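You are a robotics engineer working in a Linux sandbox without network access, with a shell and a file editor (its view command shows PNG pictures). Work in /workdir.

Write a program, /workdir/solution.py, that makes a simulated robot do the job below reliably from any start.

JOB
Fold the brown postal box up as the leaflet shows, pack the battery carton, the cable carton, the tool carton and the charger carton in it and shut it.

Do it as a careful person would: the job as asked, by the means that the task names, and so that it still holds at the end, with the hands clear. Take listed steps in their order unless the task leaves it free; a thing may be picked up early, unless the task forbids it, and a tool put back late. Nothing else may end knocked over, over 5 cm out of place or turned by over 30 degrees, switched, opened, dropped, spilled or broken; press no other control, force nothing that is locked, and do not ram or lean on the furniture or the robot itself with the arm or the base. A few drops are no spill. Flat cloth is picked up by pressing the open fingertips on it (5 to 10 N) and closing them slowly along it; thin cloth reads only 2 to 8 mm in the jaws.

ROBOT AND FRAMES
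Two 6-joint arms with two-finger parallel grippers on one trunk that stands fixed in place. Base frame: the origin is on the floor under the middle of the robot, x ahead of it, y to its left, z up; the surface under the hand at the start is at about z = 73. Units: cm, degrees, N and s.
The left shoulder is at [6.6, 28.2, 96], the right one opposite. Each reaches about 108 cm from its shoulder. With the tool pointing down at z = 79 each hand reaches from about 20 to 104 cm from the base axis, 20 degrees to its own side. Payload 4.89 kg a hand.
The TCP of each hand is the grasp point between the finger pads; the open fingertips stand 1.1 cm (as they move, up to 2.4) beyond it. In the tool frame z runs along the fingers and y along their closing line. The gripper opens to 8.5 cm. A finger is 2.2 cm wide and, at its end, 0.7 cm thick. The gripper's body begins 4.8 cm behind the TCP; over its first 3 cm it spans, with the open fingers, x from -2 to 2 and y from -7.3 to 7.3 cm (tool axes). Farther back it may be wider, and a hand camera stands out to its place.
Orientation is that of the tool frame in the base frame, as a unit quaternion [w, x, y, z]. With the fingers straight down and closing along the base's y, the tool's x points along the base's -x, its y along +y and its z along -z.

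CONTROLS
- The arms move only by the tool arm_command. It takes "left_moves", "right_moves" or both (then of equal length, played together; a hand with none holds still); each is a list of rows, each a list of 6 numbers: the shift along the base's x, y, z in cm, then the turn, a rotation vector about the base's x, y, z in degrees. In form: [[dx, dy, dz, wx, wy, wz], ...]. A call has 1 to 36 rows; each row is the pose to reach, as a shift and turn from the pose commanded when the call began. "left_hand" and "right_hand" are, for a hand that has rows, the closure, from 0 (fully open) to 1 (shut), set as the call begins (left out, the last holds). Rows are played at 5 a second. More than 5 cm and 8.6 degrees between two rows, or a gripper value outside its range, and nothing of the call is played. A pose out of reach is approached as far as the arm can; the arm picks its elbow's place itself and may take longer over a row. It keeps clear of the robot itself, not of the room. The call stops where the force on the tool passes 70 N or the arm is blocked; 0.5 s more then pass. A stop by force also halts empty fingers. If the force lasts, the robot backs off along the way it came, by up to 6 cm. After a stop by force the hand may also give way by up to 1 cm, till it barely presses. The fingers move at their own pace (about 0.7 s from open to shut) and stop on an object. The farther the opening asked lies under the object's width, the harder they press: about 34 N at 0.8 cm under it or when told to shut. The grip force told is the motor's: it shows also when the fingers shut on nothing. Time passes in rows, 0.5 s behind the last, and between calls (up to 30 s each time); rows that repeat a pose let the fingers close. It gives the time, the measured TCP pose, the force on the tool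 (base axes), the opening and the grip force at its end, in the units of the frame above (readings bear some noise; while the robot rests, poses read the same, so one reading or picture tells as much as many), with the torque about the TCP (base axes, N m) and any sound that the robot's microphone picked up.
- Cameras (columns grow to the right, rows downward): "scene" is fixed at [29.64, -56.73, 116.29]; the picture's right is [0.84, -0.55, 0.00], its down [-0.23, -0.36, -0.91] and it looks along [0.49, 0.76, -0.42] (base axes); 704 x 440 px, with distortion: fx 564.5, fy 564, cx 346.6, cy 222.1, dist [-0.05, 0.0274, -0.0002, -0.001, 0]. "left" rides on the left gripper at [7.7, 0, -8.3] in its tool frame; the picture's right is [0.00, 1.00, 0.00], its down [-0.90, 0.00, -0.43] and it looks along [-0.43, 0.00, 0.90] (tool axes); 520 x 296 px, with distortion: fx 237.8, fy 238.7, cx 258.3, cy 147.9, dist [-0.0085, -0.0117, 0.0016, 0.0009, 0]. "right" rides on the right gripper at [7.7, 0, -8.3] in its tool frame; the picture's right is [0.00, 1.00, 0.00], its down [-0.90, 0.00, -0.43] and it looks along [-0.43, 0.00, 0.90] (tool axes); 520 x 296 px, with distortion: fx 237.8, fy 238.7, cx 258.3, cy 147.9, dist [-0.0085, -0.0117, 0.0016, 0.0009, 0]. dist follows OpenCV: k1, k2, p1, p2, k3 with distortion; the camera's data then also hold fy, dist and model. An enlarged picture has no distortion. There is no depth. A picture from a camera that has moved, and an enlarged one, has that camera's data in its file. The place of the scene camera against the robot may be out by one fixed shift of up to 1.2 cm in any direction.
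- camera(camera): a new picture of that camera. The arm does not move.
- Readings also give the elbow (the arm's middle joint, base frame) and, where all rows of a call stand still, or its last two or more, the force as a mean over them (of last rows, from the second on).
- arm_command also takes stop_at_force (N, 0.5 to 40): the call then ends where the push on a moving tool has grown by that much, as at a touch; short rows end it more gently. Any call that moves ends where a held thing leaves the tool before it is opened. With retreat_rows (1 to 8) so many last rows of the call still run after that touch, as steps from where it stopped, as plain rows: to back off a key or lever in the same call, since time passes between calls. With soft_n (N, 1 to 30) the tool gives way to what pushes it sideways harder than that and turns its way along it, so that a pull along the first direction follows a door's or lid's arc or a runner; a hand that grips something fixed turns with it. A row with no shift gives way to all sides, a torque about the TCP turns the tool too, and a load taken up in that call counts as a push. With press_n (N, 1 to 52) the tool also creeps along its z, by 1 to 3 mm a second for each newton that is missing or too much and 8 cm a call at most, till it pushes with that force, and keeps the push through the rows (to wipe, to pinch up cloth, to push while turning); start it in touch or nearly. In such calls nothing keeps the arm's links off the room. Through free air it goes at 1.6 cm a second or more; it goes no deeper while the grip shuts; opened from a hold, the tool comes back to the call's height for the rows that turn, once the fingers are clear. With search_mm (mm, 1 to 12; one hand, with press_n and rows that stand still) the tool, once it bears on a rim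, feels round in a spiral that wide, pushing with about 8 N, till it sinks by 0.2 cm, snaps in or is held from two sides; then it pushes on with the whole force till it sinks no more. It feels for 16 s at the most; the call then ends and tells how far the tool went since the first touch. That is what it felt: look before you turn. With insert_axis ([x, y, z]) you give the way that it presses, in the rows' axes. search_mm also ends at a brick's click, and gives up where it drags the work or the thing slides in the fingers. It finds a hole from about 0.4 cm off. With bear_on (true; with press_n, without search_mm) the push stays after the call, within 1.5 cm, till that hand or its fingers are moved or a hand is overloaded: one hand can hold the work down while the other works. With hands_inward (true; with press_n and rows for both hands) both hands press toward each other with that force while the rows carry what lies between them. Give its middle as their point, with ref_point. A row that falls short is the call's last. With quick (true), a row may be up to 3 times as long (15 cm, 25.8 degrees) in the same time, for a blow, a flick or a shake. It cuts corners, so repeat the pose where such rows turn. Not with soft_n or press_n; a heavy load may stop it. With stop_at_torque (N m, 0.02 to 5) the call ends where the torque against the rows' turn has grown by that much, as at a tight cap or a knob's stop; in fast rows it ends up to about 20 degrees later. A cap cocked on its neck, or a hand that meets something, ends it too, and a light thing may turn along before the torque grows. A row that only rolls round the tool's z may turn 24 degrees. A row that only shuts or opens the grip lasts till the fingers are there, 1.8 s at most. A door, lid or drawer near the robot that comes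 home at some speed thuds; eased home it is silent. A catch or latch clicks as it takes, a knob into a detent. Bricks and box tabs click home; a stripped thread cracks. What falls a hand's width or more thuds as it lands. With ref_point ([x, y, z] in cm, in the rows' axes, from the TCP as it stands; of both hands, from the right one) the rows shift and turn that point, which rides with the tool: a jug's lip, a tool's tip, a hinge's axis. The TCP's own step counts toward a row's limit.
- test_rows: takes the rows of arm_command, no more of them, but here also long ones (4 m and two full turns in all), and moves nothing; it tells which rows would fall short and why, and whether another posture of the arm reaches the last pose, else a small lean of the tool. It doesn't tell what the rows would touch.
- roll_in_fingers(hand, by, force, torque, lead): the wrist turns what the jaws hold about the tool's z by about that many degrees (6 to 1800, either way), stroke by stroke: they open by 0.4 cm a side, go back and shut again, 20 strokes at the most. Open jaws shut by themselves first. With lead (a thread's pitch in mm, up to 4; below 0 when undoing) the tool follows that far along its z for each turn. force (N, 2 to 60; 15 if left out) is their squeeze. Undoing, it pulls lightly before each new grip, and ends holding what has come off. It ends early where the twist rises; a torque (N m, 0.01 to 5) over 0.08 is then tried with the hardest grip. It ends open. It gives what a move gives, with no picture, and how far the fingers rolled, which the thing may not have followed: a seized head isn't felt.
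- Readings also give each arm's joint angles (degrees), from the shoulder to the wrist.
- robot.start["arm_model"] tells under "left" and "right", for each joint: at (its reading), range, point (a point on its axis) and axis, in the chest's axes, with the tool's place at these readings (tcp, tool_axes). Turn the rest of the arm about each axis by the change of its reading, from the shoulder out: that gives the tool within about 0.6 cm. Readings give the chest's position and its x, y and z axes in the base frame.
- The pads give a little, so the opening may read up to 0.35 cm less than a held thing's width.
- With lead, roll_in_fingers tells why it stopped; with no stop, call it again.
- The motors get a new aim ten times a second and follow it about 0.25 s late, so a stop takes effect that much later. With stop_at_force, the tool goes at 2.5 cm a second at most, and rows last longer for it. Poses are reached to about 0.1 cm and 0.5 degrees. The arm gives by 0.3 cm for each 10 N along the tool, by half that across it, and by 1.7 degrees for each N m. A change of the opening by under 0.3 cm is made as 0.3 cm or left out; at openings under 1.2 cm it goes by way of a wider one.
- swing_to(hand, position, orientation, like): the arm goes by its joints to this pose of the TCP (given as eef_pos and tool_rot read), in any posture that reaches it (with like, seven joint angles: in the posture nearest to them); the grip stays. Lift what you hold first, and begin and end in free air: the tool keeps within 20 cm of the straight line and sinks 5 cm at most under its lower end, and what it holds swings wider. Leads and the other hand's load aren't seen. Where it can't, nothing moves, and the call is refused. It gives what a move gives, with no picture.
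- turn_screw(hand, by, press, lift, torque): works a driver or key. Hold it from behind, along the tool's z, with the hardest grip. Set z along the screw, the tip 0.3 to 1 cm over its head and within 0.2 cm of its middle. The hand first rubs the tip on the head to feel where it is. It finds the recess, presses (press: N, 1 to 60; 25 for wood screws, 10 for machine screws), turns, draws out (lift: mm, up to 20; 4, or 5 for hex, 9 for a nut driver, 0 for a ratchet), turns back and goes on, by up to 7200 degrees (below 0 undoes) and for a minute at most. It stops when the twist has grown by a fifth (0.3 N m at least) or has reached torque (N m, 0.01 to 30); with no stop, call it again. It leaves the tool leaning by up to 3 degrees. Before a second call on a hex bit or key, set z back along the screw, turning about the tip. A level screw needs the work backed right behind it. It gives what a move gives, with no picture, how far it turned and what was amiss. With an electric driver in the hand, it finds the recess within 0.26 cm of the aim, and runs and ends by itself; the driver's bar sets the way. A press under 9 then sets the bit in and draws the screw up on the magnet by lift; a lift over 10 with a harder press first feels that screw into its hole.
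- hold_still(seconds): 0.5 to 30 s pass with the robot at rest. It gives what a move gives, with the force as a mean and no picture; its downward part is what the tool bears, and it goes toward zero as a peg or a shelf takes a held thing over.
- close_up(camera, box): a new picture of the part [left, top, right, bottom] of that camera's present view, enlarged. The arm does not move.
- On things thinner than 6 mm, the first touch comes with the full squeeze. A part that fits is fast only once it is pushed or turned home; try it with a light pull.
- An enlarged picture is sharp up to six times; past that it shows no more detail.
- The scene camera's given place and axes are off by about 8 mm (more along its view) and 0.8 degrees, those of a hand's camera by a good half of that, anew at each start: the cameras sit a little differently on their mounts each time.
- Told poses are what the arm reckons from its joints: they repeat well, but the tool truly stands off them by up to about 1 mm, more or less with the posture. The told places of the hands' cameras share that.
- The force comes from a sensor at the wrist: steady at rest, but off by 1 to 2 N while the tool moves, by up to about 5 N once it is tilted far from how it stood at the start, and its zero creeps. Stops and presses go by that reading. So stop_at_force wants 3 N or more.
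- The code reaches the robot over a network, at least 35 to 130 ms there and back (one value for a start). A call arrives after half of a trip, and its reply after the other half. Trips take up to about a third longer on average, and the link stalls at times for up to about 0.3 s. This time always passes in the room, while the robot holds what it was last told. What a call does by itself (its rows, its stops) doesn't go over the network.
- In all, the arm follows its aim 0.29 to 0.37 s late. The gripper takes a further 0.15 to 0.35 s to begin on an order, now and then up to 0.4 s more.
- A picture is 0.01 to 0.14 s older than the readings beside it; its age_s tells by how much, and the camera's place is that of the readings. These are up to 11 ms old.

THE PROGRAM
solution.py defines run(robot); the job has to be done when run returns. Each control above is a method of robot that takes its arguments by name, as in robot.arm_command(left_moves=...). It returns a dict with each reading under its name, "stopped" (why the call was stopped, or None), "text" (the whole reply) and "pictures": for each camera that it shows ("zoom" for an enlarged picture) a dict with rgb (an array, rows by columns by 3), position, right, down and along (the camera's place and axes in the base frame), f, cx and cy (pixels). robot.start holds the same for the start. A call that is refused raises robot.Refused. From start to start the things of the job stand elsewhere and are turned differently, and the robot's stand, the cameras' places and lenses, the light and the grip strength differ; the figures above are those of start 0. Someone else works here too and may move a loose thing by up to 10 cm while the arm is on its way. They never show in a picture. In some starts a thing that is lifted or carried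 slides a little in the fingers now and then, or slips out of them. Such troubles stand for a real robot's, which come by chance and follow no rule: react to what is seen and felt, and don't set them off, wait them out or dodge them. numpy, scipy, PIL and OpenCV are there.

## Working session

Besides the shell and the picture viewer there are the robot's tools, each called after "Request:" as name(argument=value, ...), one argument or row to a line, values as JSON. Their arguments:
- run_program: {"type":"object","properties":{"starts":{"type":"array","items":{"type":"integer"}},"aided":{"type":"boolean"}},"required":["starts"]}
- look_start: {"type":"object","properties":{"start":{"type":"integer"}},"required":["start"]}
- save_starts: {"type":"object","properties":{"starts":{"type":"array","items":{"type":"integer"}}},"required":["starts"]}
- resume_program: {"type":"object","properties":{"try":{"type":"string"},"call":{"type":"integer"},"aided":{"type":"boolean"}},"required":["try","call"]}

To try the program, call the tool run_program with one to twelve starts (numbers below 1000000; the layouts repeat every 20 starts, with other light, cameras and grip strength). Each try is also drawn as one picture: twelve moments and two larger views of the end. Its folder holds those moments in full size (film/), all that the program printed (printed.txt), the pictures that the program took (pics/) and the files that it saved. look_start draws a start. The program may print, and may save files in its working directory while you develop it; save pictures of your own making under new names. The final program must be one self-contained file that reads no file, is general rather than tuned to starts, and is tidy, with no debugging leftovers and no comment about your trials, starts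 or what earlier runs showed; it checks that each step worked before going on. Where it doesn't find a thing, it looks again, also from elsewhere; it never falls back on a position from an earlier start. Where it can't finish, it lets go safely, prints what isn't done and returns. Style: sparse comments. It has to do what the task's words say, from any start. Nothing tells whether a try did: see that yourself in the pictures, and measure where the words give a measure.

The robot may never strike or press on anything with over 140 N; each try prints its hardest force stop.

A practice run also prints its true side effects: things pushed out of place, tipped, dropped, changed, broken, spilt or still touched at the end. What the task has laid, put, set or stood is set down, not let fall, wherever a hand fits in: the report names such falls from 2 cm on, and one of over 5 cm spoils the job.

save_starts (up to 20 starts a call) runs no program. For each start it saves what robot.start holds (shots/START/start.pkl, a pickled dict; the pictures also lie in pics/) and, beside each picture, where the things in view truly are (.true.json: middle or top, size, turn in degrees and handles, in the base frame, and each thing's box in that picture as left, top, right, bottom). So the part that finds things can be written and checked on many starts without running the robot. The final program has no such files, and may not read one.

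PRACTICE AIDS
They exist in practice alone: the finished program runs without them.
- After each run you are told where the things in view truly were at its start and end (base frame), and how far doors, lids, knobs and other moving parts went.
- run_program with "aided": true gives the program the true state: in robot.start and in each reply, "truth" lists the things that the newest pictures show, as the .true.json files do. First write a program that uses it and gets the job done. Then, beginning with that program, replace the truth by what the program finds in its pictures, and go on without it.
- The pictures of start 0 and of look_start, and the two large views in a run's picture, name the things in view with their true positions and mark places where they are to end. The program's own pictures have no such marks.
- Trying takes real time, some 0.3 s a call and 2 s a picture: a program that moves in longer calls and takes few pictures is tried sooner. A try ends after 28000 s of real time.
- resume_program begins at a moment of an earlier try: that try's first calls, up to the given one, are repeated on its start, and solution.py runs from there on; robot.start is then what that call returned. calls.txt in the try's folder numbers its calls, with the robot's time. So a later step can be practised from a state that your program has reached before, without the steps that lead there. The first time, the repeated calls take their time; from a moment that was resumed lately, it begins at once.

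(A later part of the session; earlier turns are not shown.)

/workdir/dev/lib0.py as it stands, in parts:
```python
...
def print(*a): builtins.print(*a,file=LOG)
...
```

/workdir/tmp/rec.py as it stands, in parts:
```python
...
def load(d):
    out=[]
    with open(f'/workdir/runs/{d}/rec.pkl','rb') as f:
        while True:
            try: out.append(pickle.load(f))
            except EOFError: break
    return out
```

```bash
cd /workdir && cat src/e_fold.py
```

```text
SIDE, WING, FLAP, FRONT, BACK = 4.87, 4.06, 4.05, 10.32, 20.3
UPRIGHT = {"near side": 90, "far side": 90}
SIDE_GRIP = tips_at(-8.67, -3, 2.5, leaning(-V, 20, -V))


def edge_pose(crease, point, axes):
    """Pose with the leading lower edge of the shut fingertips at a point."""
    lead = np.sign(axes[:, 0] @ -crease.out) * 1.1
    return point - axes @ [lead, 0, fingertip_reach(0)], axes


def push_pose(crease, length, offset, axes, angle, drop=1.0):
    """The flank of the shut fingers on a panel's outside, their tips `drop` past its edge."""
    normal = crease.normal(angle)
    if axes[:, 2] @ normal < 0:
        point = crease.outside(angle, length) + drop * axes[:, 2]
    else:
        point = crease.outside(angle, length - drop) - 0.7 * abs(axes[:, 1] @ normal) * normal
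    return edge_pose(crease, point + offset, axes)


class Folder(Bench):
    """Steps 2 to 6 of the leaflet: the tray."""

    def pry(self, hand, name, length, offset, camera_side, newtons, angle):
        """Lifts a flat panel by pressing on its cut edge and following the arc."""
        crease, axes, holder = Crease(name), tool_axes(-Z, camera_side), self.other(hand)
        holding = self.aim(holder)
        braced = shifted(holding, 0.5 * newtons * GIVE * crease.out)

        def at(a, inward):
            return edge_pose(crease, crease.outside(a, length - inward) + offset - 0.1 * Z, axes)

        self.travel({hand: shifted(at(0, -0.6), 0.8 * Z)}, {hand: 0})
        overlap = 0.7 * newtons * GIVE
        self.move({hand: [at(0, -0.5), at(0, -0.5), at(0, 0), at(0, overlap)], holder: [holding] * 3 + [braced]},
                  step=0.7, rest=1)
        for _ in range(3):
            missing = newtons - self.force(hand) @ crease.out
            if -0.2 * newtons < missing < 0.08 * newtons:
                break
            overlap += 0.9 * GIVE * missing
            self.move({hand: [at(0, overlap)]}, rest=1)
        self.log("edge")
        self.move({hand: [at(a, overlap * min(1, 1.6 - a / 50)) for a in steps(0, angle, 25 / length)]})
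        self.log(f"pried {name} {overlap:.2f}")
        lifted = self.force(hand) @ crease.out > 2.5
        self.move({hand: [at(0.7 * angle, 0.2 * overlap), at(0.45 * angle, -0.1), at(0.3 * angle, -0.8)],
                   holder: [holding]}, step=0.8)
        return lifted

    def bend(self, hand, name, length, offset, camera_side, angle, dwell):
        """Pushes a lifted panel over; the longer the dwell, the less it springs back."""
        crease = Crease(name)
        axes = leaning(crease.out, 15, camera_side)
        arc = [push_pose(crease, length, offset, axes, a) for a in steps(21, angle, 9)]
        start = shifted(arc[0], 0.8 * crease.out)
        if self.aim(hand)[0][2] > CLEAR:
            self.travel({hand: start}, {hand: 0})
        self.move({hand: [start] + arc}, step=2.5, rest=dwell)
        self.log(f"bent {angle}")
        self.move({hand: [push_pose(crease, length, offset, axes, a) for a in steps(angle, 0.4 * angle, 16)]})

    def raise_panel(self, hand, name, length, pry_v, bend_v, angle, dwell, wanted):
        """Pries a panel up and bends it until it rests at the wanted angle or more."""
        crease = Crease(name)
        camera_side = -U if crease.out[0] else crease.out
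        look_v = self.aim(self.other(hand))[0][1] + 13 * self.end(hand)[1]
        for attempt in range(4):
            if self.angles.get(name, 0) > 14 or self.pry(hand, name, length, pry_v * V, camera_side, 19 + attempt, 54):
                self.bend(hand, name, length, bend_v * V, camera_side, angle, dwell)
            self.look(hand, look_v, [name])
            if self.angles[name] >= wanted:
                return
            if self.angles[name] > 0.7 * wanted:
                angle = min(angle + 1.3 * (wanted - self.angles[name]) + 4, 172)
        raise Failed(f"the {name} does not stay up")

    def take_side(self):
        """The front hand pinches the near side wall."""
        self.travel({self.front: SIDE_GRIP}, {self.front: 2.6}, 11)
        if not 0.12 < self.grip(self.front, 0) < 0.7:
            raise Failed("the side wall is not between the fingers")

    def leave_side(self):
        self.grip(self.front, 2.4)
        self.move({self.front: [shifted(SIDE_GRIP, -5 * SIDE_GRIP[1][:, 2])]})

    def slide_to(self, goal):
        """Slides the box, which is held by its side wall, to the goal frame."""
        start = self.box
        way = [BoxFrame(*(start.origin + t * (goal.origin - start.origin))[:2],
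                        start.yaw + t * (goal.yaw - start.yaw), start.side) for t in np.linspace(0.1, 1, 10)]
        self.arms.move({self.front: [frame.world_pose(SIDE_GRIP) for frame in way]}, step=1.2)
        self.box = goal
        self.log("slid")

    def move_box(self, goal):
        self.step_aside(self.rear)
        self.take_side()
        self.slide_to(goal)
        self.leave_side()

    def raise_side(self, hand, name):
        away = self.end(hand)[1]
        self.hold(self.other(hand), -3.5 * away, 35, 45)
        self.look(hand, 9 * away)
        self.raise_panel(hand, name, SIDE, -2.5 * away, 5.5 * away, 152, 45, 78)
        self.let_go(self.other(hand))

    def fold_ear(self, hand, name, angle):
        crease = Crease(name, UPRIGHT)

        def at(a):
            normal, facing = crease.normal(a), crease.normal(np.clip(a, 0, 135))
            axes = leaning(-normal, 12, -crease.up[0] * facing)
            corners = tip_corners() @ axes.T
            middle = corners.mean(0)
            return crease.outside(a, 4.0) + 0.85 * Z - middle - ((corners - middle) @ normal).max() * normal, axes

        self.travel({hand: at(-30)}, {hand: 0})
        self.move({hand: [at(a) for a in steps(-22, angle, 8)]}, rest=15)
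        self.log("ear bent")
        self.move({hand: [at(a) for a in steps(angle, 78, 8)]})

    def fold_ears(self, hand, end):
        names = [f"near {end} ear", f"far {end} ear"]
        if hand == self.front:
            self.hold(self.rear, 3.5, 35, 35)
        else:
            self.hold(self.front, -10.5, 25, 25, 6)
        self.look(hand, 10 * self.end(hand)[1], UPRIGHT)
        for attempt in range(3):
            for name in names:
                if self.angles.get(name, 0) < 70:
                    self.fold_ear(hand, name, 159 + 3 * attempt)
            self.look(hand, 10 * self.end(hand)[1], [*UPRIGHT, *names])
            if min(self.angles[name] for name in names) >= 70:
                return self.let_go(self.other(hand))
        raise Failed(f"the {end} ears do not stay in")

    def roll_front(self):
        """Front wall up, its top over the ears, the inner wall down behind them."""
        hand, crease = self.front, Crease("front wall")

        def inner_tip(v, z, width):
            return tips_at(0, v - width / 2, z, DOWN, width)

        self.hold(self.rear, 1.5, 30, 35)
        self.look(hand, -13, UPRIGHT)
        for attempt in range(3):
            if self.pry(hand, "front wall", FRONT, 0 * U, -V, 11 + 2 * attempt, 40):
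                break
        self.log("rest")
        arc = [push_pose(crease, FRONT - 0.15, 0 * U, leaning(-V, 12, -V), a, 0.5 + a / 45) for a in steps(7, 90, 7)]
        self.move({hand: [shifted(arc[0], -V)] + arc}, step=2.5, rest=15)
        self.log("front up")
        start = crease.outside(35, 8.8)
        self.move({hand: arc[-1:3:-2] + [inner_tip(start[1] - 3.5, start[2], 0)]})
        self.log("rest")
        self.move({hand: [inner_tip(p[1] - 1.6, p[2], 0) for p in (crease.outside(a, 8.8) for a in steps(45, 90, 9))]})
        self.move({hand: [inner_tip(-8.86 + 4.0 * sin(a) - 0.15 * cos(a), 5.06 + 4.0 * cos(a) + 0.3 * sin(a), 0)
                          for a in steps(10, 90, 20)]}, step=0.5)
        self.log("top over")
        for width in (1.5, 3.0, 4.6):
            self.move({hand: [inner_tip(-4.6, 5.36, width)]}, {hand: width}, step=0.4)
        for a, width in ((15, 4.6), (35, 4.0), (50, 3.3), (65, 2.5)):
            self.move({hand: [inner_tip(-7.46 + 3.3 * cos(a) + 0.15 * sin(a), 5.06 - 3.3 * sin(a) + 0.15 * cos(a), width)]},
                      {hand: width}, step=0.6)
            self.log(f"inner {a}")
        self.move({hand: [tips_at(0, -7.0, 0.7, DOWN, 2.6)]}, step=0.5)
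        self.move({hand: [tips_at(0, -7.4, 0.7, DOWN, 2)]}, {hand: 0}, step=0.15)
        self.log("pinch")
        # The tabs drag on the bottom; rocking the pinched wall outward lets them slip home.
        for _ in range(4):
            width = self.arms.width(hand)
            v = -8.51 + width / 2
            self.move({hand: [tips_at(0, v, 0.9, leaning(-V, 10), width)]}, step=0.3)
            self.move({hand: [tips_at(0, v, 0.7, DOWN, width)]}, step=0.3)
            self.log("rocked")
            if self.arms.width(hand) < 1.1:
                break
        else:
            raise Failed("the inner wall does not close")
        self.move({hand: [tips_at(0, -7.8, 1.2, DOWN, 3)]}, {hand: 3}, rest=3)
        seat = tips_at(0, -7.3, 5.3, DOWN)
        self.move({hand: [shifted(seat, 1.5 * Z)]})
        self.travel({hand: shifted(seat, 0.7 * Z)}, {hand: 0})
        self.press(hand, seat, 20)
        self.move({hand: [self.aim(hand)]}, rest=15)
        self.log("seated")
        self.let_go(hand)
        if self.arms.clicks < 2:
            raise Failed("the tabs did not click into their slots")
        self.angles.update(dict.fromkeys([*UPRIGHT, "near front ear", "far front ear",
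                                          "front wall", "wall top", "inner wall"], 90))
        self.let_go(self.rear)
```

```bash
cd /workdir && cat src/f_pack.py src/g_lid.py dev/aid.py dev/t15.py
```

```text
class Carton:
    def __init__(self, name, size, slot, lengthwise, grip_offset=0.0):
        self.name, self.size = name, np.array(size)
        self.slot, self.lengthwise, self.grip_offset = np.array([*slot, CARD]), lengthwise, grip_offset


# The slots leave room for the fingers beside the cartons packed before.
CARTONS = (Carton("battery", (4.8, 7.4, 1.7), (-2.7, 3.2), -U, -1.0),
           Carton("cable", (4.2, 6.6, 2.0), (-3.6, -2.8), V),
           Carton("tool", (3.4, 8.4, 1.8), (3.1, -2.7), -U),
           Carton("charger", (4.4, 5.4, 2.4), (4.6, 2.8), -U))


def pack(self, carton):
    width, _, height = carton.size
    for attempt in range(4):
        centre, lengthwise = self.eyes.carton(carton)
        hand = self.nearer_hand(self.box.to_box(centre))
        p = self.box.to_box(centre)
        self.travel({hand: (np.array([min(p[0], 14), p[1], 18]), DOWN), self.other(hand): self.aside(self.other(hand))}, {hand: OPEN}, 18)
        centre, lengthwise = self.eyes.carton(carton, hand)
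        p, y = self.box.to_box(centre), lengthwise @ self.box.axes
        y = y if y[0] < 0 else -y
        grasp = tips_at(*(p + carton.grip_offset * y)[:2], p[2] + height / 2 - 1.25, tool_axes(-Z, y), width)
        self.travel({hand: shifted(grasp, 5 * Z)})
        self.eyes.carton(carton, hand)
        self.move({hand: [grasp]}, {hand: width + 2.5}, step=1.5)
        self.grip(hand, width - 1)
        slot = tips_at(*(carton.slot + carton.grip_offset * carton.lengthwise)[:2], CARD + height - 1.2,
                       tool_axes(-Z, carton.lengthwise), width)
        try:
            self.travel({hand: shifted(slot, 5.6 * Z)}, height=slot[0][2] + 5.6, carrying=True)
            self.eyes.carton(carton, hand)
            self.move({hand: [slot]}, step=1.2, rest=1, carrying=True)
        except Stopped:
            self.log("slipped")
            continue
        self.log(f"{carton.name} down")
        self.grip(hand, width + 0.45)
        self.move({hand: [shifted(slot, 7 * Z)]}, step=2)
        self.view(hand, [0, 0, 0], 26)
        self.eyes.carton(carton, hand)
        return


LID = Crease("lid", {"back wall": 90})
WINGS_FREE, WINGS_IN, WALLS_FREE = 11.2, 7.95, 9.4


def corner_pose(side, opening, outer, width=4.5):
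    """One fingertip on the lid, which is `opening` degrees ajar, the other beside a wing at |u| = outer."""
    out, rearward = (15, 0) if side > 0 else (30, 20)
    along, normal = LID.along(30), -LID.normal(30)
    wrist = unit([side * sin(out) / cos(out), sin(rearward) / cos(rearward), 1])
    inward = wrist * (normal @ wrist) - normal
    across = unit(np.cross(wrist, inward))
    dip = sin(35) / np.linalg.norm(inward)
    closing = dip * unit(inward) + np.sqrt(1 - dip ** 2) * across * np.sign(across[0] * side)
    flank = np.cross(closing, wrist)
    on_lid = np.outer([-1.1, 1.1], flank) - wrist * fingertip_reach(width) - closing * width / 2
    on_wing = on_lid + closing * width
    touch = on_lid[np.argmin(on_lid @ normal)]
    spot = (LID.outside(30, 11.3) + along * ((touch - on_wing.mean(0)) @ along)
            + U * (touch[0] + side * (outer - (side * on_wing[:, 0]).min())))
    follow = turn(U, min(60 - opening, 25))
    return (LID.origin + turn(U, 60 - opening) @ (spot - LID.origin) - follow @ touch,
            follow @ tool_axes(-wrist, -np.sign(flank[0]) * flank))


def tuck_pose(opening):
    axes = leaning(-V, 40)
    corners = tip_corners() @ axes.T
    flap = Crease("flap", {"back wall": 90, "lid": 90 - opening})
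    return flap.outside(103, 1.9) + 2 * U - corners[corners[:, 1].argmax()] * [0, 1, 1], axes


class Closer(Folder):
    """Steps 7 to 9 of the leaflet. The wings are left springy: their rub on the sides holds the lid shut."""

    def crease_lid(self):
        self.hold(self.front, 16.5, 25, 45)
        self.look(self.rear, 29)
        for name in ("near wing", "far wing"):
            self.raise_panel(self.rear, name, WING, 21.5, 24, 102, 2, 42)
        self.let_go(self.front)
        self.hold(self.front, 21, 20, 45)
        self.look(self.rear, 34)
        self.raise_panel(self.rear, "flap", FLAP, 0, 0, 158, 25, 82)
        self.let_go(self.front)

    def raise_back(self):
        hand, crease = self.rear, Crease("back wall")
        pinch = tips_at(0, 28.3, 2.0, DOWN)

        def at(a):
            return crease.origin + turn(U, a) @ (pinch[0] - crease.origin + a / 150 * V), turn(U, a) @ DOWN

        self.take_side()
        self.slide_to(BoxFrame(*self.box.to_world(-2.5 * U)[:2], self.box.yaw, self.box.side))
        self.travel({hand: pinch}, {hand: 3.0})
        if not 0.12 < self.grip(hand, 0) < 0.7:
            raise Failed("the flap is not between the fingers")
        self.move({hand: [at(a) for a in steps(0, 45, 5)]}, rest=5)
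        self.log("lifted")
        self.move({hand: [at(a) for a in steps(45, 18, 5)]})
        self.grip(hand, 3)
        self.move({hand: [shifted(at(18), -3.5 * at(18)[1][:, 2])]})
        self.log("rest")

    def shut_lid(self):
        near, far, crease = self.rear, self.front, Crease("back wall")

        def corners(opening, outer, behind=0):
            back = behind * V + min(behind, 1) * Z
            return {near: shifted(corner_pose(-1, opening, outer), back),
                    far: shifted(corner_pose(1, opening, outer), back)}

        def both(stages, step):
            self.move({hand: [stage[hand] for stage in stages] for hand in HANDS}, step=step)

        arc = [push_pose(crease, BACK, -5 * U, leaning(V, 20, V), a, 2.0) for a in steps(8, 97, 7)]
        self.travel({near: shifted(arc[0], 2 * V)}, {near: 0})
        self.move({near: arc}, step=2.5, rest=20)
        self.log("back up")
        self.leave_side()
        behind = corners(60, WINGS_FREE, 8)[far]
        self.move({far: [tips_at(0, -9, 18, behind[1]), tips_at(8, -6, 23, behind[1])]})
        self.travel({far: behind}, {far: 4.5}, 24)
        self.log("behind")
        self.move({far: [corners(60, WINGS_FREE, 2.5)[far]]}, step=1.2)
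        self.log("taken")
        self.move({near: [shifted(self.aim(near), 2 * V)]})
        self.move({near: [corners(60, WINGS_FREE, behind)[near] for behind in (5, 2.5)]}, {near: 4.5}, step=1.2)
        self.log("both")
        both([corners(60, WINGS_FREE)], 0.8)
        self.log("swept")
        both([corners(60, WINGS_IN)], 0.4)
        self.log("squeezed")
        for o in (50, 40, 30, 22):
            both([corners(o + 4, WINGS_IN), corners(o, WINGS_IN)], 0.8)
            self.log(f"open {o}")
        both([corners(22, WALLS_FREE)], 0.4)
        self.log("wings free")
        self.move({far: [shifted(self.aim(far), -5 * self.aim(far)[1][:, 2])]})
        self.travel({far: shifted(tuck_pose(22), -2 * V)}, {far: 0}, 15)
        self.log("at flap")
        for o in (22, 17, 12.5):
            both([{near: corner_pose(-1, o, WALLS_FREE), far: tuck_pose(o)}], 0.4)
            self.log(f"tuck {o}")
        self.move({far: [shifted(tuck_pose(12.5), 2 * Z - 2 * V)]})
        for o in (6, 0, -2):
            self.move({near: [corner_pose(-1, o, WALLS_FREE)]}, step=0.4)
            self.log(f"open {o}")
        self.move({near: [self.aim(near)]}, rest=25)
        self.move({near: [shifted(self.aim(near), 4 * Z)]}, step=0.6)
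        self.log("up")
        self.angles.update(dict.fromkeys(["back wall", "lid", "near wing", "far wing", "flap"], 90))
        self.step_aside(near)
        self.look(far, -14, ["lid"], 30)

import builtins, pickle, time
LOG=open("log.txt","w",buffering=1)
def dbg(*a): builtins.print(*a,file=LOG)
np.set_printoptions(precision=2,suppress=True,linewidth=200)
SH={'left side':'Ls','right side':'Rs','left front ear':'LFe','right front ear':'RFe','left back ear':'LBe','right back ear':'RBe','front wall':'F','wall top':'T','inner wall':'I','back wall':'B','lid':'Lid','left lid wing':'Lw','right lid wing':'Rw','lid flap':'Fl'}
class Spy:
    def __init__(s,robot):
        s._r=robot; s.start=robot.start; s.Refused=robot.Refused; s.n=0; s.T={}; s.last=robot.start; s.note(robot.start); s.prev={}; s.rec=[]; s.sounds=[]
        global SPY; SPY=s
    def note(s,r):
        t=r.get('truth',[]); t=t.get('things',[]) if isinstance(t,dict) else t
        for x in t: s.T[x['name']]=x; x['n']=s.n
    def __getattr__(s,name):
        def f(**kw):
            r=getattr(s._r,name)(**kw); s.n+=1; s.note(r)
            if 'left_eef_pos' in r: s.last=r
            if name=='arm_command': s.sounds+=[f'#{s.n} '+l[:110] for l in r['text'].split('\n') if not l.startswith(('left','right','chest','clock','stops so'))]
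            with open('rec.pkl','ab') as fh: pickle.dump((s.n,name,kw,{k:v for k,v in r.items() if k!='pictures'}),fh) if type(s._r).__name__!='Fake' else 0
            return r
        return f
    def state(s,tag=''):
        b=s.T.get('brown postal box')
        a={v:round(s.T['brown postal box '+k]['now']) for k,v in SH.items() if 'brown postal box '+k in s.T}
        ch=' '.join(f'{k}={v}' for k,v in a.items() if abs(v-s.prev.get(k,0))>0)
        s.prev.update({k:v for k,v in a.items() if abs(v-s.prev.get(k,0))>0})
        L=s.last
        dbg(f"#{s.n} t={L['clock']:.0f} {tag}:",('[%.1f %.1f %.0f]'%(*b['centre'][:2],b['yaw'])+(' tilt%d'%b['tilt'] if b['tilt'] else '') if b else ''),ch,*[h[0].upper()+'(%.0f %.0f %.0f|%.1f)'%(*L[h+'_ft_force'],L[h+'_grip_width']) for h in HANDS],*s.sounds); s.sounds=[]
    def box(s):
        b=s.T['brown postal box']; c=np.array(b['centre'][:2]); yaw=b['yaw']
        side=1 if abs(yaw)<90 else -1
        names={'left':'near','right':'far'}
        ang={}; piv={}
        for k in SH:
            t=s.T.get('brown postal box '+k)
            if t is None: continue
            n=k.replace('left','near').replace('right','far').replace('lid wing','wing').replace('lid flap','flap')
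            ang[n]=t['now']
            if t['n']==b['n'] and not k.startswith(('left','right')) or t['n']==b['n'] and k.endswith('side'): piv[n]=t['pivot']
        fr=panel_frames(ang)
        piv={n:p for n,p in piv.items() if np.linalg.norm((turn(Z,yaw)@(fr[n][0]@PANELS[n].crease+fr[n][1]))[:2]+c-p[:2])<.4}
        A=np.array([[0,0]]+[(fr[n][0]@PANELS[n].crease+fr[n][1])[:2] for n in piv]); Bm=np.array([c]+[piv[n][:2] for n in piv])
        r=least_squares(lambda p:np.r_[(A@turn(Z,p[2])[:2,:2].T+p[:2]-Bm).ravel(),(p[2]-yaw)*.1],[*c,yaw]).x
        return BoxFrame(r[0],r[1],(r[2]+90)%180-90,side)
Bench.log=lambda self,tag='': SPY.state(tag)

def setup(robot):
    robot=Spy(robot); arms=Arms(robot); pickle.dump(robot.start,open('start.pkl','wb'))
    if 'AIMS' in globals() and robot.start['clock']>1: arms.aim={h:(np.array(p),np.array(q)) for h,(p,q) in AIMS.items()}
    if 'brown postal box' not in robot.T or robot.start['clock']>1: robot.camera(camera='scene')
    return robot,arms
def true_goal(robot,f,gap=5.5):
    far=max(f.box.to_world(p.outline)[:,0].max() for p in PANELS.values())
    L=robot.T.get('postal box leaflet',dict(centre=[far+1+9.65,0],yaw=-90)); yaw=L['yaw']+90; y=f.box.to_world([0,7,0])[1]-7*f.box.side
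    return BoxFrame(L['centre'][0]-9.65-13.55-gap-(y-L['centre'][1])*sin(yaw),y,yaw,f.box.side)

def run(robot):
    try: main(robot)
    except Exception:
        import traceback; dbg(traceback.format_exc()[-700:]); SPY.state('crash')
class TrueEyes:
    def __init__(s,robot): s.r=robot
    def keep(s,kind,hand,**k):
        r=s.r.camera(camera=hand)
        if type(s.r._r).__name__!='Fake':
            with open('looks.pkl','ab') as fh: pickle.dump(dict(kind=kind,hand=hand,reply=r,n=s.r.n,T=dict(s.r.T),**k),fh)
    def box(s,hand,box,angles,loose):
        s.keep('box',hand,box=(*box.origin[:2],box.yaw,box.side),angles=dict(angles),loose=list(loose))
        def true(n):
            n=n.replace('wing','lid wing').replace('flap','lid flap'); a,b=('left','right')[::box.side]
            return s.r.T['brown postal box '+n.replace('near',a).replace('far',b)]['now']
        if type(s.r._r).__name__=='Fake': return box,{n:90 for n in loose}
        return s.r.box(),{n:true(n) for n in loose}
    def carton(s,c,hand=None):
        if hand: s.keep('carton',hand,name=c.name)
        t=s.r.T[c.name+' carton']; return np.array(t['centre']),turn(Z,t['yaw'])@V
def survey(robot,arms,eyes):
    arms.move({h:[at_height(arms.aim[h],112),view_pose(h,np.array([60,27*s,73]),55)] for h,s in zip(HANDS,(1,-1))},rest=2)
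    for h in HANDS: eyes.keep('survey',h)
    c=robot.box().to_world([0,7,0])
    for a,z in ((70,42),(0,34),(-70,38)):
        arms.move({h:[view_pose(h,c+[0,19*s,0],z,turn(Z,a)@-U)] for h,s in zip(HANDS,(1,-1))},rest=2)
        for h in HANDS: eyes.keep('survey',h)
def main(robot):
    robot,arms=setup(robot); eyes=TrueEyes(robot); survey(robot,arms,eyes)
    f=Closer(arms,eyes,robot.box())
    if type(robot._r).__name__=='Fake': arms.clicks=2; arms.width=lambda h:.3; f.force=lambda h:0*Z; P=f.pry; f.pry=lambda *a:[P(*a)]
    f.raise_side(f.front,'near side')
    f.move_box(true_goal(robot,f))
    f.raise_side(f.nearer_hand([17,0,0]),'far side')
    f.fold_ears(f.front,'front'); f.fold_ears(f.rear,'back')
    f.roll_front()
    for c in CARTONS: pack(f,c)
    f.step_aside(f.rear); f.look(f.front,0)
    b=f.box; o=b.to_world([0,-b.origin[1]*b.side-12,0])
    f.move_box(BoxFrame(o[0],o[1],b.yaw,b.side))
    f.crease_lid(); f.raise_back(); f.shut_lid()
    robot.hold_still(seconds=10); f.log('later')
```

```bash
cd /workdir && ls runs | tail -6; ls runs/029_start0; cut -c1-200 runs/029_start0/log.txt | tail -42
```

```text
027_start5
028_start5
029_start0
029_start10
029_start2
029_start5
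calls.txt
film
film.png
log.txt
looks.pkl
pics
printed.txt
rec.pkl
solution.py
start.pkl
#80 t=219 look {'near side': 81.1, 'far side': 78.0, 'near back ear': 88.7, 'far back ear': 89.0}: [66.5 9.8 0] RBe=89 L(0 -0 0|8.5) R(1 1 23|6.2)
#84 t=228 hold: [66.4 9.8 0]  L(0 -1 33|3.7) R(-0 0 -0|6.7)
#86 t=231 look {'near side': 81.1, 'far side': 78.0}: [66.4 9.8 0]  L(1 -1 33|3.7) R(1 0 1|8.5)
#89 t=240 edge: [66.4 9.8 0]  L(1 5 33|3.7) R(-2 -12 3|0.0)
#90 t=244 pried front wall 0.41: [66.4 9.8 0] F=28 T=13 I=12 L(1 6 34|3.7) R(-0 -4 0|0.0)
#91 t=246 rest: [66.4 9.8 0] F=9 T=1 I=1 L(1 -0 34|3.7) R(-0 1 0|0.0)
#92 t=253 front up: [66.4 9.8 0] F=87 T=6 I=5 L(1 0 33|3.7) R(-0 -1 1|0.0)
#93 t=257 rest: [66.4 9.8 0] F=46 T=1 I=1 L(0 0 33|3.7) R(0 0 -0|0.0)
#95 t=263 top over: [66.4 9.8 0] Ls=82 Rs=82 LFe=111 RFe=111 F=93 T=62 I=15 L(1 -0 33|3.7) R(-1 0 9|0.0)
#99 t=270 inner 15: [66.4 9.8 0] Ls=89 Rs=89 LFe=107 RFe=107 F=91 T=81 I=13 L(1 0 33|3.7) R(1 1 6|4.7)
#100 t=272 inner 35: [66.4 9.8 0] Ls=92 Rs=92 LFe=102 RFe=102 F=90 T=89 I=17 L(1 0 33|3.7) R(-4 3 14|4.2)
#102 t=274 inner 50: [66.4 9.8 0] Ls=90 Rs=90 LFe=90 RFe=90 F=89 T=97 I=38 L(0 1 38|3.7) R(0 2 4|3.2) #101 stopped in row 2 (right hand): the held thing left the tool; the commanded pose is now the me
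#103 t=276 inner 65: [66.4 9.8 0] T=98 I=50 L(0 0 38|3.7) R(1 2 5|2.6)
#105 t=279 pinch: [66.4 9.8 0] Ls=88 Rs=88 T=75 I=96 L(0 1 37|3.7) R(-1 -5 7|1.7)
#107 t=282 rocked: [66.4 9.8 0] Ls=89 Rs=89 F=90 T=80 I=100 L(0 1 38|3.7) R(1 -5 5|0.9) #107 heard: click, click
#113 t=295 seated: [66.4 9.8 0] T=85 I=94 L(0 0 37|3.7) R(1 -0 17|0.0)
#124 t=314 battery down: [66.4 9.8 0] F=89 L(1 -0 -1|4.8) R(-0 0 0|0.6)
#137 t=334 cable down: [52.8 3.2 -11] tilt3 LBe=88 RBe=87 B=1 Rw=1 L(-0 -1 22|4.4) R(0 0 0|0.6)
#150 t=356 tool down: [52.8 4.0 -18] B=0 Rw=0 L(0 -0 0|8.5) R(-0 0 0|3.4)
#163 t=378 charger down: [52.6 4.0 -16]  L(0 -0 -0|8.5) R(0 0 20|4.4)
#170 t=388 look {}: [52.6 4.0 -16]  L(1 -1 -0|8.5) R(1 1 0|8.5)
#174 t=401 slid: [48.3 -11.3 -16] Ls=90 L(0 -0 1|8.5) R(-0 1 0|0.3)
#179 t=409 hold: [48.3 -11.3 -16]  L(0 0 -0|8.5) R(1 1 42|3.8)
#181 t=412 look {}: [48.3 -11.3 -16]  L(0 -1 1|8.5) R(2 2 43|3.8)
#184 t=420 edge: [48.2 -11.3 -16] Lw=-3 L(-15 7 1|0.0) R(8 0 41|3.8)
#185 t=422 pried near wing 0.68: [48.2 -11.3 -16] Lw=49 L(-9 6 5|0.0) R(8 0 41|3.8)
#187 t=428 bent 102: [48.2 -11.3 -16] Lw=98 L(-4 0 1|0.0) R(-1 -1 44|3.7)
#190 t=434 look {'near wing': 49.6}: [48.2 -11.3 -16] Lw=50 L(-0 -1 -0|8.5) R(-1 -0 43|3.7)
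resync left [-0.16  0.13 -1.  ] [0.23 0.78 0.37]
^^^^^^^^^^^^^^^^^^^^^^^^^^^^^^^^^^^^^^^^^^^^^^^
              step=0.7, rest=1)
              ^^^^^^^^^^^^^^^^^
  File "solution.py", line 298, in move
    self.arms.move({hand: [self.box.world_pose(pose) for pose in path] for hand, path in paths.items()},
    ~~~~~~~~~~~~~~^^^^^^^^^^^^^^^^^^^^^^^^^^^^^^^^^^^^^^^^^^^^^^^^^^^^^^^^^^^^^^^^^^^^^^^^^^^^^^^^^^^^^^
                   widths, **how)
                   ^^^^^^^^^^^^^^
  File "solution.py", line 242, in move
    raise Stopped(f"a move was {why}")
<run_path>.Stopped: a move was stopped in row 6 (left hand): the force on the tool passed its limit at 71 N (the readings are from after the stop); the commanded pose is now the measured one

#193 t=441 crash: [48.2 -11.3 -16]  L(-4 2 9|0.0) R(-2 -1 5|3.4) #193 stopped in row 6 (left hand): the force on the tool passed its limit at 71 N (the readings are from after the 
```

```bash
cd /workdir && cut -c1-200 runs/029_start5/log.txt | tail -28; echo; cut -c1-200 runs/029_start10/log.txt | tail -60
```

```text
#99 t=268 inner 35: [49.5 -6.0 0] Ls=88 Rs=88 LFe=94 RFe=94 T=82 I=41 L(1 1 34|3.6) R(-1 0 5|4.1)
#100 t=270 inner 50: [49.5 -6.1 0] Ls=90 Rs=90 LFe=92 RFe=92 F=89 T=95 I=40 L(1 1 34|3.6) R(0 0 4|3.3)
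#101 t=272 inner 65: [49.5 -6.1 0] LFe=90 RFe=90 T=97 I=52 L(1 2 34|3.6) R(-0 0 6|2.5)
#104 t=276 pinch: [49.5 -6.0 0] Ls=89 Rs=88 T=80 I=87 L(-2 3 39|3.6) R(1 -0 5|1.9) #102 stopped in row 3 (right hand): the held thing left the tool; the commanded pose is now the measured one
#106 t=280 rocked: [49.5 -6.0 0] Ls=88 F=90 T=69 I=107 L(-1 3 39|3.7) R(-1 -9 6|1.2)
#108 t=283 rocked: [49.5 -6.1 0] Ls=89 Rs=89 T=80 I=100 L(-2 2 39|3.6) R(-0 -1 3|0.9) #108 heard: click, click
#114 t=295 seated: [49.5 -6.1 0] T=90 I=89 L(-1 2 38|3.6) R(-0 1 19|0.0)
#125 t=314 battery down: [49.5 -6.1 0] F=89 L(0 -1 0|4.8) R(0 -0 0|0.6)
#138 t=335 cable down: [49.5 -6.1 0]  L(-4 1 13|4.2) R(0 -0 0|0.6)
#151 t=357 tool down: [49.5 -6.1 0]  L(-0 -0 0|8.5) R(0 0 1|3.4)
#164 t=377 charger down: [49.5 -6.1 0]  L(0 0 0|8.5) R(-2 -2 9|4.4)
#171 t=386 look {}: [49.5 -6.1 0]  L(-0 0 0|8.5) R(-0 0 -0|8.5)
#175 t=398 slid: [49.5 -12.0 0] Ls=90 RBe=88 L(0 -0 0|8.5) R(0 1 0|0.3)
#180 t=407 hold: [49.5 -12.0 0]  L(0 0 0|8.5) R(3 -1 44|3.7)
#182 t=409 look {}: [49.5 -12.0 0]  L(-1 -0 -1|8.5) R(3 -0 43|3.7)
^^^^^^^^^^^^^^^^^^^^^^^^^^^^^^^^^^^^^^^^^^^^^^^
              step=0.7, rest=1)
              ^^^^^^^^^^^^^^^^^
  File "solution.py", line 298, in move
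    self.arms.move({hand: [self.box.world_pose(pose) for pose in path] for hand, path in paths.items()},
    ~~~~~~~~~~~~~~^^^^^^^^^^^^^^^^^^^^^^^^^^^^^^^^^^^^^^^^^^^^^^^^^^^^^^^^^^^^^^^^^^^^^^^^^^^^^^^^^^^^^^
                   widths, **how)
                   ^^^^^^^^^^^^^^
  File "solution.py", line 242, in move
    raise Stopped(f"a move was {why}")
<run_path>.Stopped: a move was stopped in row 6 (left hand): the force on the tool passed its limit at 70 N (the readings are from after the stop); the commanded pose is now the measured one

#184 t=415 crash: [49.5 -12.0 0]  L(-2 1 2|0.0) R(0 -2 4|3.4) #184 stopped in row 6 (left hand): the force on the tool passed its limit at 70 N (the readings are from after the 

#98 t=272 top over: [67.0 -7.7 -1] Ls=82 Rs=82 LFe=108 RFe=108 F=92 T=59 I=20 L(-1 1 35|3.6) R(-1 0 9|0.0)
#102 t=278 inner 15: [67.0 -7.7 -1] Ls=88 Rs=88 LFe=106 RFe=106 F=91 T=73 I=24 L(-1 0 34|3.6) R(-0 2 7|4.8)
#103 t=279 inner 35: [67.0 -7.7 -1] Ls=90 Rs=91 LFe=94 RFe=94 T=97 I=20 L(-1 1 35|3.6) R(0 0 4|4.1)
#104 t=280 inner 50: [67.0 -7.7 -1] LFe=93 RFe=93 T=98 I=33 L(-1 1 35|3.6) R(-1 1 7|3.4)
#105 t=282 inner 65: [67.0 -7.7 -1] LFe=92 RFe=92 I=49 L(-1 1 35|3.6) R(-0 2 5|2.5)
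#107 t=285 pinch: [67.0 -7.7 -1] Rs=90 LFe=90 RFe=90 F=89 T=87 I=76 L(-1 1 35|3.6) R(-0 3 6|2.1)
#109 t=289 rocked: [67.0 -7.7 -1] Ls=88 Rs=88 F=90 T=71 I=109 L(-1 1 35|3.6) R(-2 -9 9|0.9)
#115 t=302 seated: [67.0 -7.7 -1] Ls=89 Rs=89 T=85 I=94 L(-0 1 35|3.6) R(-1 0 18|0.0) #113 heard: click, click
#126 t=322 battery down: [67.0 -7.7 -1] F=89 T=86 I=93 L(0 -1 0|4.8) R(0 0 -0|0.6)
#139 t=346 cable down: [67.0 -7.7 -1]  L(0 -0 2|4.1) R(-0 0 -1|0.6)
#152 t=370 tool down: [67.0 -7.7 -1]  L(0 -0 1|8.5) R(-0 0 -1|3.4)
#165 t=390 charger down: [67.0 -7.7 -1]  L(-0 -0 1|8.5) R(0 0 -1|4.4)
#172 t=399 look {}: [67.0 -7.7 -1]  L(0 -1 1|8.5) R(-1 -0 -2|8.5)
#176 t=411 slid: [67.0 -11.9 -1] Ls=90 L(0 -0 1|8.5) R(-1 1 -1|0.3)
#182 t=423 hold: [67.0 -11.9 -1]  L(0 0 1|8.5) R(-1 -1 43|3.7)
#184 t=426 look {}: [67.0 -11.9 -1]  L(0 -0 1|8.5) R(-3 -4 44|3.8)
#187 t=433 edge: [67.0 -11.9 -1]  L(-18 0 4|0.0) R(3 -2 41|3.7)
#188 t=436 pried near wing 0.60: [67.0 -11.9 -1] Lw=51 L(-11 1 7|0.0) R(4 -2 41|3.7)
#190 t=442 bent 102: [67.0 -11.9 -1] Lw=99 L(-4 -1 2|0.0) R(-2 -1 43|3.7)
#193 t=446 look {'near wing': 50.5}: [67.0 -11.9 -1] Lw=50 L(-0 -1 1|8.5) R(-2 -2 43|3.7)
#196 t=454 edge: [67.0 -11.9 -1] Rw=3 L(20 -2 1|0.0) R(-8 -2 45|3.8)
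#197 t=457 pried far wing 0.73: [67.0 -11.9 -1] Rw=51 L(8 1 3|0.0) R(-8 -1 45|3.8)
#199 t=462 bent 102: [67.0 -11.9 -1] Rw=97 L(5 -1 2|0.0) R(-3 -2 43|3.8)
#202 t=467 look {'far wing': 49.0}: [67.0 -11.9 -1] Rw=49 L(0 -1 1|8.5) R(-2 -2 43|3.8)
#206 t=478 hold: [67.0 -11.9 -1]  L(0 -0 1|8.5) R(-1 -1 41|3.7)
#208 t=481 look {}: [67.0 -11.9 -1]  L(0 -1 1|8.5) R(-0 -1 41|3.7)
#211 t=489 edge: [67.0 -11.9 -1]  L(-0 17 3|0.0) R(-2 -11 42|3.7)
#212 t=492 pried flap 0.66: [67.0 -11.9 -1] Fl=52 L(-2 8 5|0.0) R(-2 -10 41|3.7)
#215 t=504 bent 158: [67.0 -11.9 -1] Fl=156 L(1 1 4|0.0) R(-1 -1 41|3.7)
#218 t=510 look {'flap': 91.2}: [67.0 -11.9 -1] Fl=91 L(0 -0 1|8.5) R(-1 -1 41|3.7)
#222 t=520 slid: [64.6 -12.0 -1]  L(0 -1 1|8.5) R(-0 -0 -0|0.3)
#225 t=530 lifted: [64.6 -11.9 -1] tilt1 Lid=10 Fl=87 L(0 -4 -4|0.3) R(0 2 2|0.3)
#228 t=535 rest: [64.5 -12.0 -1] Lid=-1 Fl=90 L(1 -0 1|3.0) R(-1 -0 -0|0.3)
#230 t=547 back up: [64.5 -12.0 -1] LBe=90 B=90 Lid=10 L(0 1 2|0.0) R(-1 -0 -1|0.3)
#234 t=556 behind: [64.5 -12.1 -1] Lid=8 L(-0 1 2|0.0) R(-1 -0 -1|4.5)
#235 t=557 taken: [64.0 -13.2 -5] Lid=7 L(-0 0 2|0.0) R(0 1 -1|4.5)
#237 t=561 both: [64.4 -14.2 -1] Lid=6 L(-0 2 3|4.6) R(0 0 -1|4.5)
#238 t=562 swept: [64.5 -16.2 0] Lid=9 L(0 2 2|4.6) R(-1 1 -1|4.5)
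#239 t=566 squeezed: [64.7 -16.7 1] Lid=8 Lw=104 Rw=96 L(-4 3 4|3.8) R(5 -2 -2|4.6)
#240 t=567 open 50: [64.7 -16.6 2] LBe=89 B=84 Lid=27 Lw=90 L(-4 -0 4|4.6) R(4 0 2|4.6)
#241 t=569 open 40: [64.7 -16.6 2] B=76 Lid=50 Lw=89 Rw=99 L(-4 -0 3|4.6) R(4 -0 -0|4.6)
#242 t=570 open 30: [64.7 -16.5 2] Rs=90 RBe=107 B=78 Lid=58 Rw=97 L(-4 -1 3|4.5) R(2 -1 4|4.6)
#243 t=572 open 22: [64.7 -16.5 2] Rs=92 RBe=110 Lid=61 Lw=88 Rw=101 L(-3 0 8|4.6) R(1 0 7|4.6)
#245 t=574 wings free: [64.7 -16.5 1] Ls=89 Rs=91 RBe=90 Lw=87 Rw=89 L(1 1 1|4.5) R(-2 0 -1|4.5) #244 stopped in row 3 (left hand): the held thing left the tool; the commanded pose is now the measured
resync right [ 0.   -0.06 -0.78] [-0.6   0.13 -0.01]
#248 t=581 at flap: [64.6 -15.5 0] T=91 I=88 B=85 Lid=79 Rw=88 Fl=82 L(1 0 1|4.5) R(-8 7 36|0.0)
#249 t=583 tuck 22: [64.9 -14.4 0] T=92 I=87 Fl=81 L(1 1 1|4.5) R(-3 -13 33|0.0)
#250 t=586 tuck 17: [64.9 -14.4 0] T=93 I=86 Lid=80 Lw=88 Fl=79 L(1 1 2|4.5) R(-8 -4 63|0.0)
nd in HANDS}, step=step)
    ~~~~~~~~~^^^^^^^^^^^^^^^^^^^^^^^^^^^^^^^^^^^^^^^^^^^^^^^^^^^^^^^^^^^^^^^^^^^^^^^^
  File "solution.py", line 298, in move
    self.arms.move({hand: [self.box.world_pose(pose) for pose in path] for hand, path in paths.items()},
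    ~~~~~~~~~~~~~~^^^^^^^^^^^^^^^^^^^^^^^^^^^^^^^^^^^^^^^^^^^^^^^^^^^^^^^^^^^^^^^^^^^^^^^^^^^^^^^^^^^^^^
                   widths, **how)
                   ^^^^^^^^^^^^^^
  File "solution.py", line 242, in move
    raise Stopped(f"a move was {why}")
<run_path>.Stopped: a move was stopped in row 3 (right hand): the force on the tool passed its limit at 80 N (the readings are from after the stop); the commanded pose is now the measured one

#251 t=587 crash: [65.0 -14.4 0] Ls=90 Lid=79 L(0 1 1|4.5) R(-4 0 5|1.0) #251 stopped in row 3 (right hand): the force on the tool passed its limit at 80 N (the readings are from after the
```

```bash
cd /workdir && cut -c1-200 runs/029_start2/log.txt | tail -36 | grep '^#\|resync'; cat tmp/rec.py; python3 - <<'E'
import sys; sys.path.insert(0,'tmp')
from rec import load
import numpy as np
np.set_printoptions(precision=1,suppress=True,linewidth=200)
R=load('029_start0')
for n,name,kw,r in R:
    if 124<=n<=142:
        t=r.get('truth',[]); t=t.get('things',[]) if isinstance(t,dict) else t
        T={x['name']:x for x in t}
        print(n,name,r.get('clock'),r.get('left_eef_pos'),r.get('left_ft_force'),r.get('left_grip_width'),r.get('stopped'),[(k[:5],T[k]['centre'],T[k]['yaw']) for k in ('brown postal box','cable carton') if k in T])
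E
```

```text
#202 t=450 look {'far wing': 49.3}: [50.2 12.1 -179] Lw=49 L(-0 -1 43|3.9) R(1 -0 -1|8.5)
#206 t=459 hold: [50.2 12.1 -179]  L(-2 2 44|3.9) R(0 -1 -0|8.5)
#208 t=461 look {}: [50.2 12.1 -179]  L(-2 2 44|4.0) R(0 -1 -1|8.5)
#210 t=468 edge: [50.2 12.0 -179]  L(-2 11 45|4.0) R(1 -19 2|0.0)
#211 t=471 pried flap 0.53: [50.2 12.1 -179] Fl=51 L(-2 11 45|4.0) R(0 -11 6|0.0)
#214 t=483 bent 158: [50.2 12.0 -179] Fl=156 L(-1 2 44|4.0) R(1 -2 3|0.0)
#217 t=490 look {'flap': 91.7}: [50.2 12.0 -179] Fl=92 L(-1 2 44|4.0) R(0 -1 -1|8.5)
#221 t=499 slid: [47.7 12.0 -179]  L(-0 -2 1|0.3) R(-0 -0 -1|8.5)
#224 t=508 lifted: [47.7 11.9 -179] tilt1 Rs=90 Lid=12 Fl=87 L(-1 -2 4|0.3) R(-0 -0 -3|0.3)
#227 t=512 rest: [47.7 12.0 -179] Lid=-1 Fl=89 L(-1 -1 2|0.3) R(-0 0 -2|3.0)
#229 t=524 back up: [47.7 12.0 -179] RBe=90 B=90 Lid=10 L(-1 -1 1|0.3) R(-0 -2 0|0.0)
#233 t=532 behind: [47.7 12.1 -179] LBe=90 Lid=8 L(0 -1 0|4.5) R(-0 -3 1|0.0)
#234 t=534 taken: [47.1 13.3 -174] Lid=7 L(-0 -1 -0|4.5) R(-0 -2 1|0.0)
#236 t=538 both: [47.3 14.1 -177]  L(-1 -1 0|4.5) R(-1 -2 0|4.6)
#237 t=539 swept: [47.4 16.4 -179] Lid=8 L(-0 -1 0|4.5) R(-1 -2 1|4.6)
#238 t=542 squeezed: [47.9 16.8 -180] B=89 Lid=7 Lw=99 Rw=88 L(5 -1 2|4.6) R(-6 -0 1|4.6)
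#239 t=544 open 50: [48.0 16.7 180] Lid=18 Rw=89 L(3 0 2|4.6) R(-4 -2 3|4.6)
#240 t=545 open 40: [48.0 16.6 180] LBe=89 RBe=89 B=85 Lid=37 Lw=100 Rw=87 L(4 -2 2|4.6) R(-4 -0 1|4.5)
#241 t=547 open 30: [48.0 16.5 179] B=84 Lid=52 Lw=101 L(2 -1 2|4.6) R(-4 -0 2|4.5)
#242 t=548 open 22: [47.9 16.4 179] Lid=60 Lw=102 Rw=88 L(3 -2 0|4.6) R(-5 0 2|4.5)
#243 t=550 wings free: [47.5 16.4 179] Rs=89 Lid=59 Lw=87 Rw=87 L(-2 -2 1|4.5) R(-0 -0 1|4.4)
resync left [-0.02  0.1  -0.77] [ 0.6  -0.03 -0.2 ]
#246 t=556 at flap: [47.3 15.6 180] T=92 I=88 B=87 Lid=79 Fl=82 L(-9 -11 44|0.0) R(-1 -1 -0|4.4)
#247 t=558 tuck 22: [47.6 14.5 179] I=87 Fl=81 L(-2 13 39|0.0) R(-1 -1 -0|4.4)
#248 t=559 crash: [47.7 14.6 179] Lw=88 Rw=88 Fl=80 L(-2 1 5|0.4) R(-0 -2 0|4.4) #248 stopped in row 4 (left hand): the force on the tool passed its limit at 73 N (the readings are from after the 
import pickle,numpy as np
np.set_printoptions(precision=2,suppress=True,linewidth=200)
def load(d):
    out=[]
    with open(f'/workdir/runs/{d}/rec.pkl','rb') as f:
        while True:
            try: out.append(pickle.load(f))
            except EOFError: break
    return out
124 arm_command 314.0 [64.73, 13.03, 75.78] [0.9, -0.5, -1.1] 4.8 None [('brown', [66.4, 9.8, 73.1], 0.0), ('cable', [93.4, 42.9, 74.0], 53.0)]
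125 arm_command 315.6 [64.73, 13.04, 75.78] [0.5, -0.3, -0.6] 5.28 None [('brown', [66.4, 9.8, 73.1], 0.0), ('cable', [93.4, 42.9, 74.0], 53.0)]
126 arm_command 317.1 [64.74, 13.01, 82.76] [0.5, 0.1, 0.1] 5.32 None [('brown', [66.4, 9.8, 73.1], 0.0), ('cable', [93.4, 42.9, 74.0], 53.0)]
127 arm_command 319.3 [71.39, 9.85, 88.63] [0.1, 0.4, -0.1] 8.52 None [('brown', [66.4, 9.8, 73.1], 0.0), ('cable', [93.4, 42.9, 74.0], 53.0)]
128 camera None None None None None [('brown', [66.4, 9.8, 73.1], 0.0), ('cable', [93.4, 42.9, 74.0], 53.0)]
129 arm_command 322.5 [80.35, 42.82, 90.92] [-0.2, 0.1, 0.2] 8.52 None [('brown', [66.4, 9.8, 73.1], 0.0), ('cable', [93.4, 42.9, 74.0], 53.0)]
130 camera None None None None None [('brown', [66.4, 9.8, 73.1], 0.0), ('cable', [93.4, 42.9, 74.0], 53.0)]
131 arm_command 325.1 [93.41, 42.87, 80.85] [0.7, -0.8, 0.8] 8.52 None [('brown', [66.4, 9.8, 73.1], 0.0), ('cable', [93.4, 42.9, 74.0], 53.0)]
132 camera None None None None None [('brown', [66.4, 9.8, 73.1], 0.0), ('cable', [93.4, 42.9, 74.0], 53.0)]
133 arm_command 326.8 [93.39, 42.86, 75.86] [0.8, -0.6, -0.3] 6.72 None [('brown', [66.4, 9.8, 73.1], 0.0), ('cable', [93.4, 42.9, 74.0], 53.0)]
134 arm_command 328.5 [93.39, 42.86, 75.87] [0.8, -0.4, -0.4] 4.16 None [('brown', [66.4, 9.8, 73.1], 0.0), ('cable', [93.4, 42.9, 74.0], 53.0)]
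135 arm_command 332.5 [62.84, 7.07, 81.77] [1.0, -0.4, 0.1] 4.16 None [('brown', [52.8, 3.2, 73.1], -11.0), ('cable', [62.9, 7.1, 79.9], 1.0)]
136 camera None None None None None [('brown', [52.8, 3.2, 73.1], -11.0), ('cable', [62.9, 7.1, 79.9], 1.0)]
137 arm_command 334.5 [63.09, 6.88, 77.27] [-0.5, -1.3, 21.9] 4.36 None [('brown', [52.8, 3.2, 73.5], -11.0), ('cable', [63.2, 7.0, 79.0], 0.0)]
138 arm_command 337.1 [63.11, 6.84, 77.15] [0.8, -0.1, -0.4] 4.68 None [('brown', [53.4, 3.9, 73.1], -16.0), ('cable', [63.0, 6.9, 79.0], -1.0)]
139 arm_command 338.6 [62.86, 7.02, 83.15] [0.5, 0.7, -0.7] 4.68 None [('brown', [53.2, 3.9, 73.1], -17.0), ('cable', [62.7, 6.8, 79.0], -2.0)]
140 arm_command 342.4 [71.41, 9.85, 88.67] [-0.5, -1.0, 0.4] 8.52 None [('brown', [52.8, 4.0, 73.1], -18.0), ('cable', [62.4, 6.7, 79.0], -3.0)]
141 camera None None None None None [('brown', [52.8, 4.0, 73.1], -18.0), ('cable', [62.4, 6.7, 79.0], -3.0)]
142 arm_command 346.0 [60.26, 49.83, 95.3] [0.2, -0.6, -0.3] 8.52 None [('brown', [52.8, 4.0, 73.1], -18.0), ('cable', [62.4, 6.7, 79.0], -3.0)]
```

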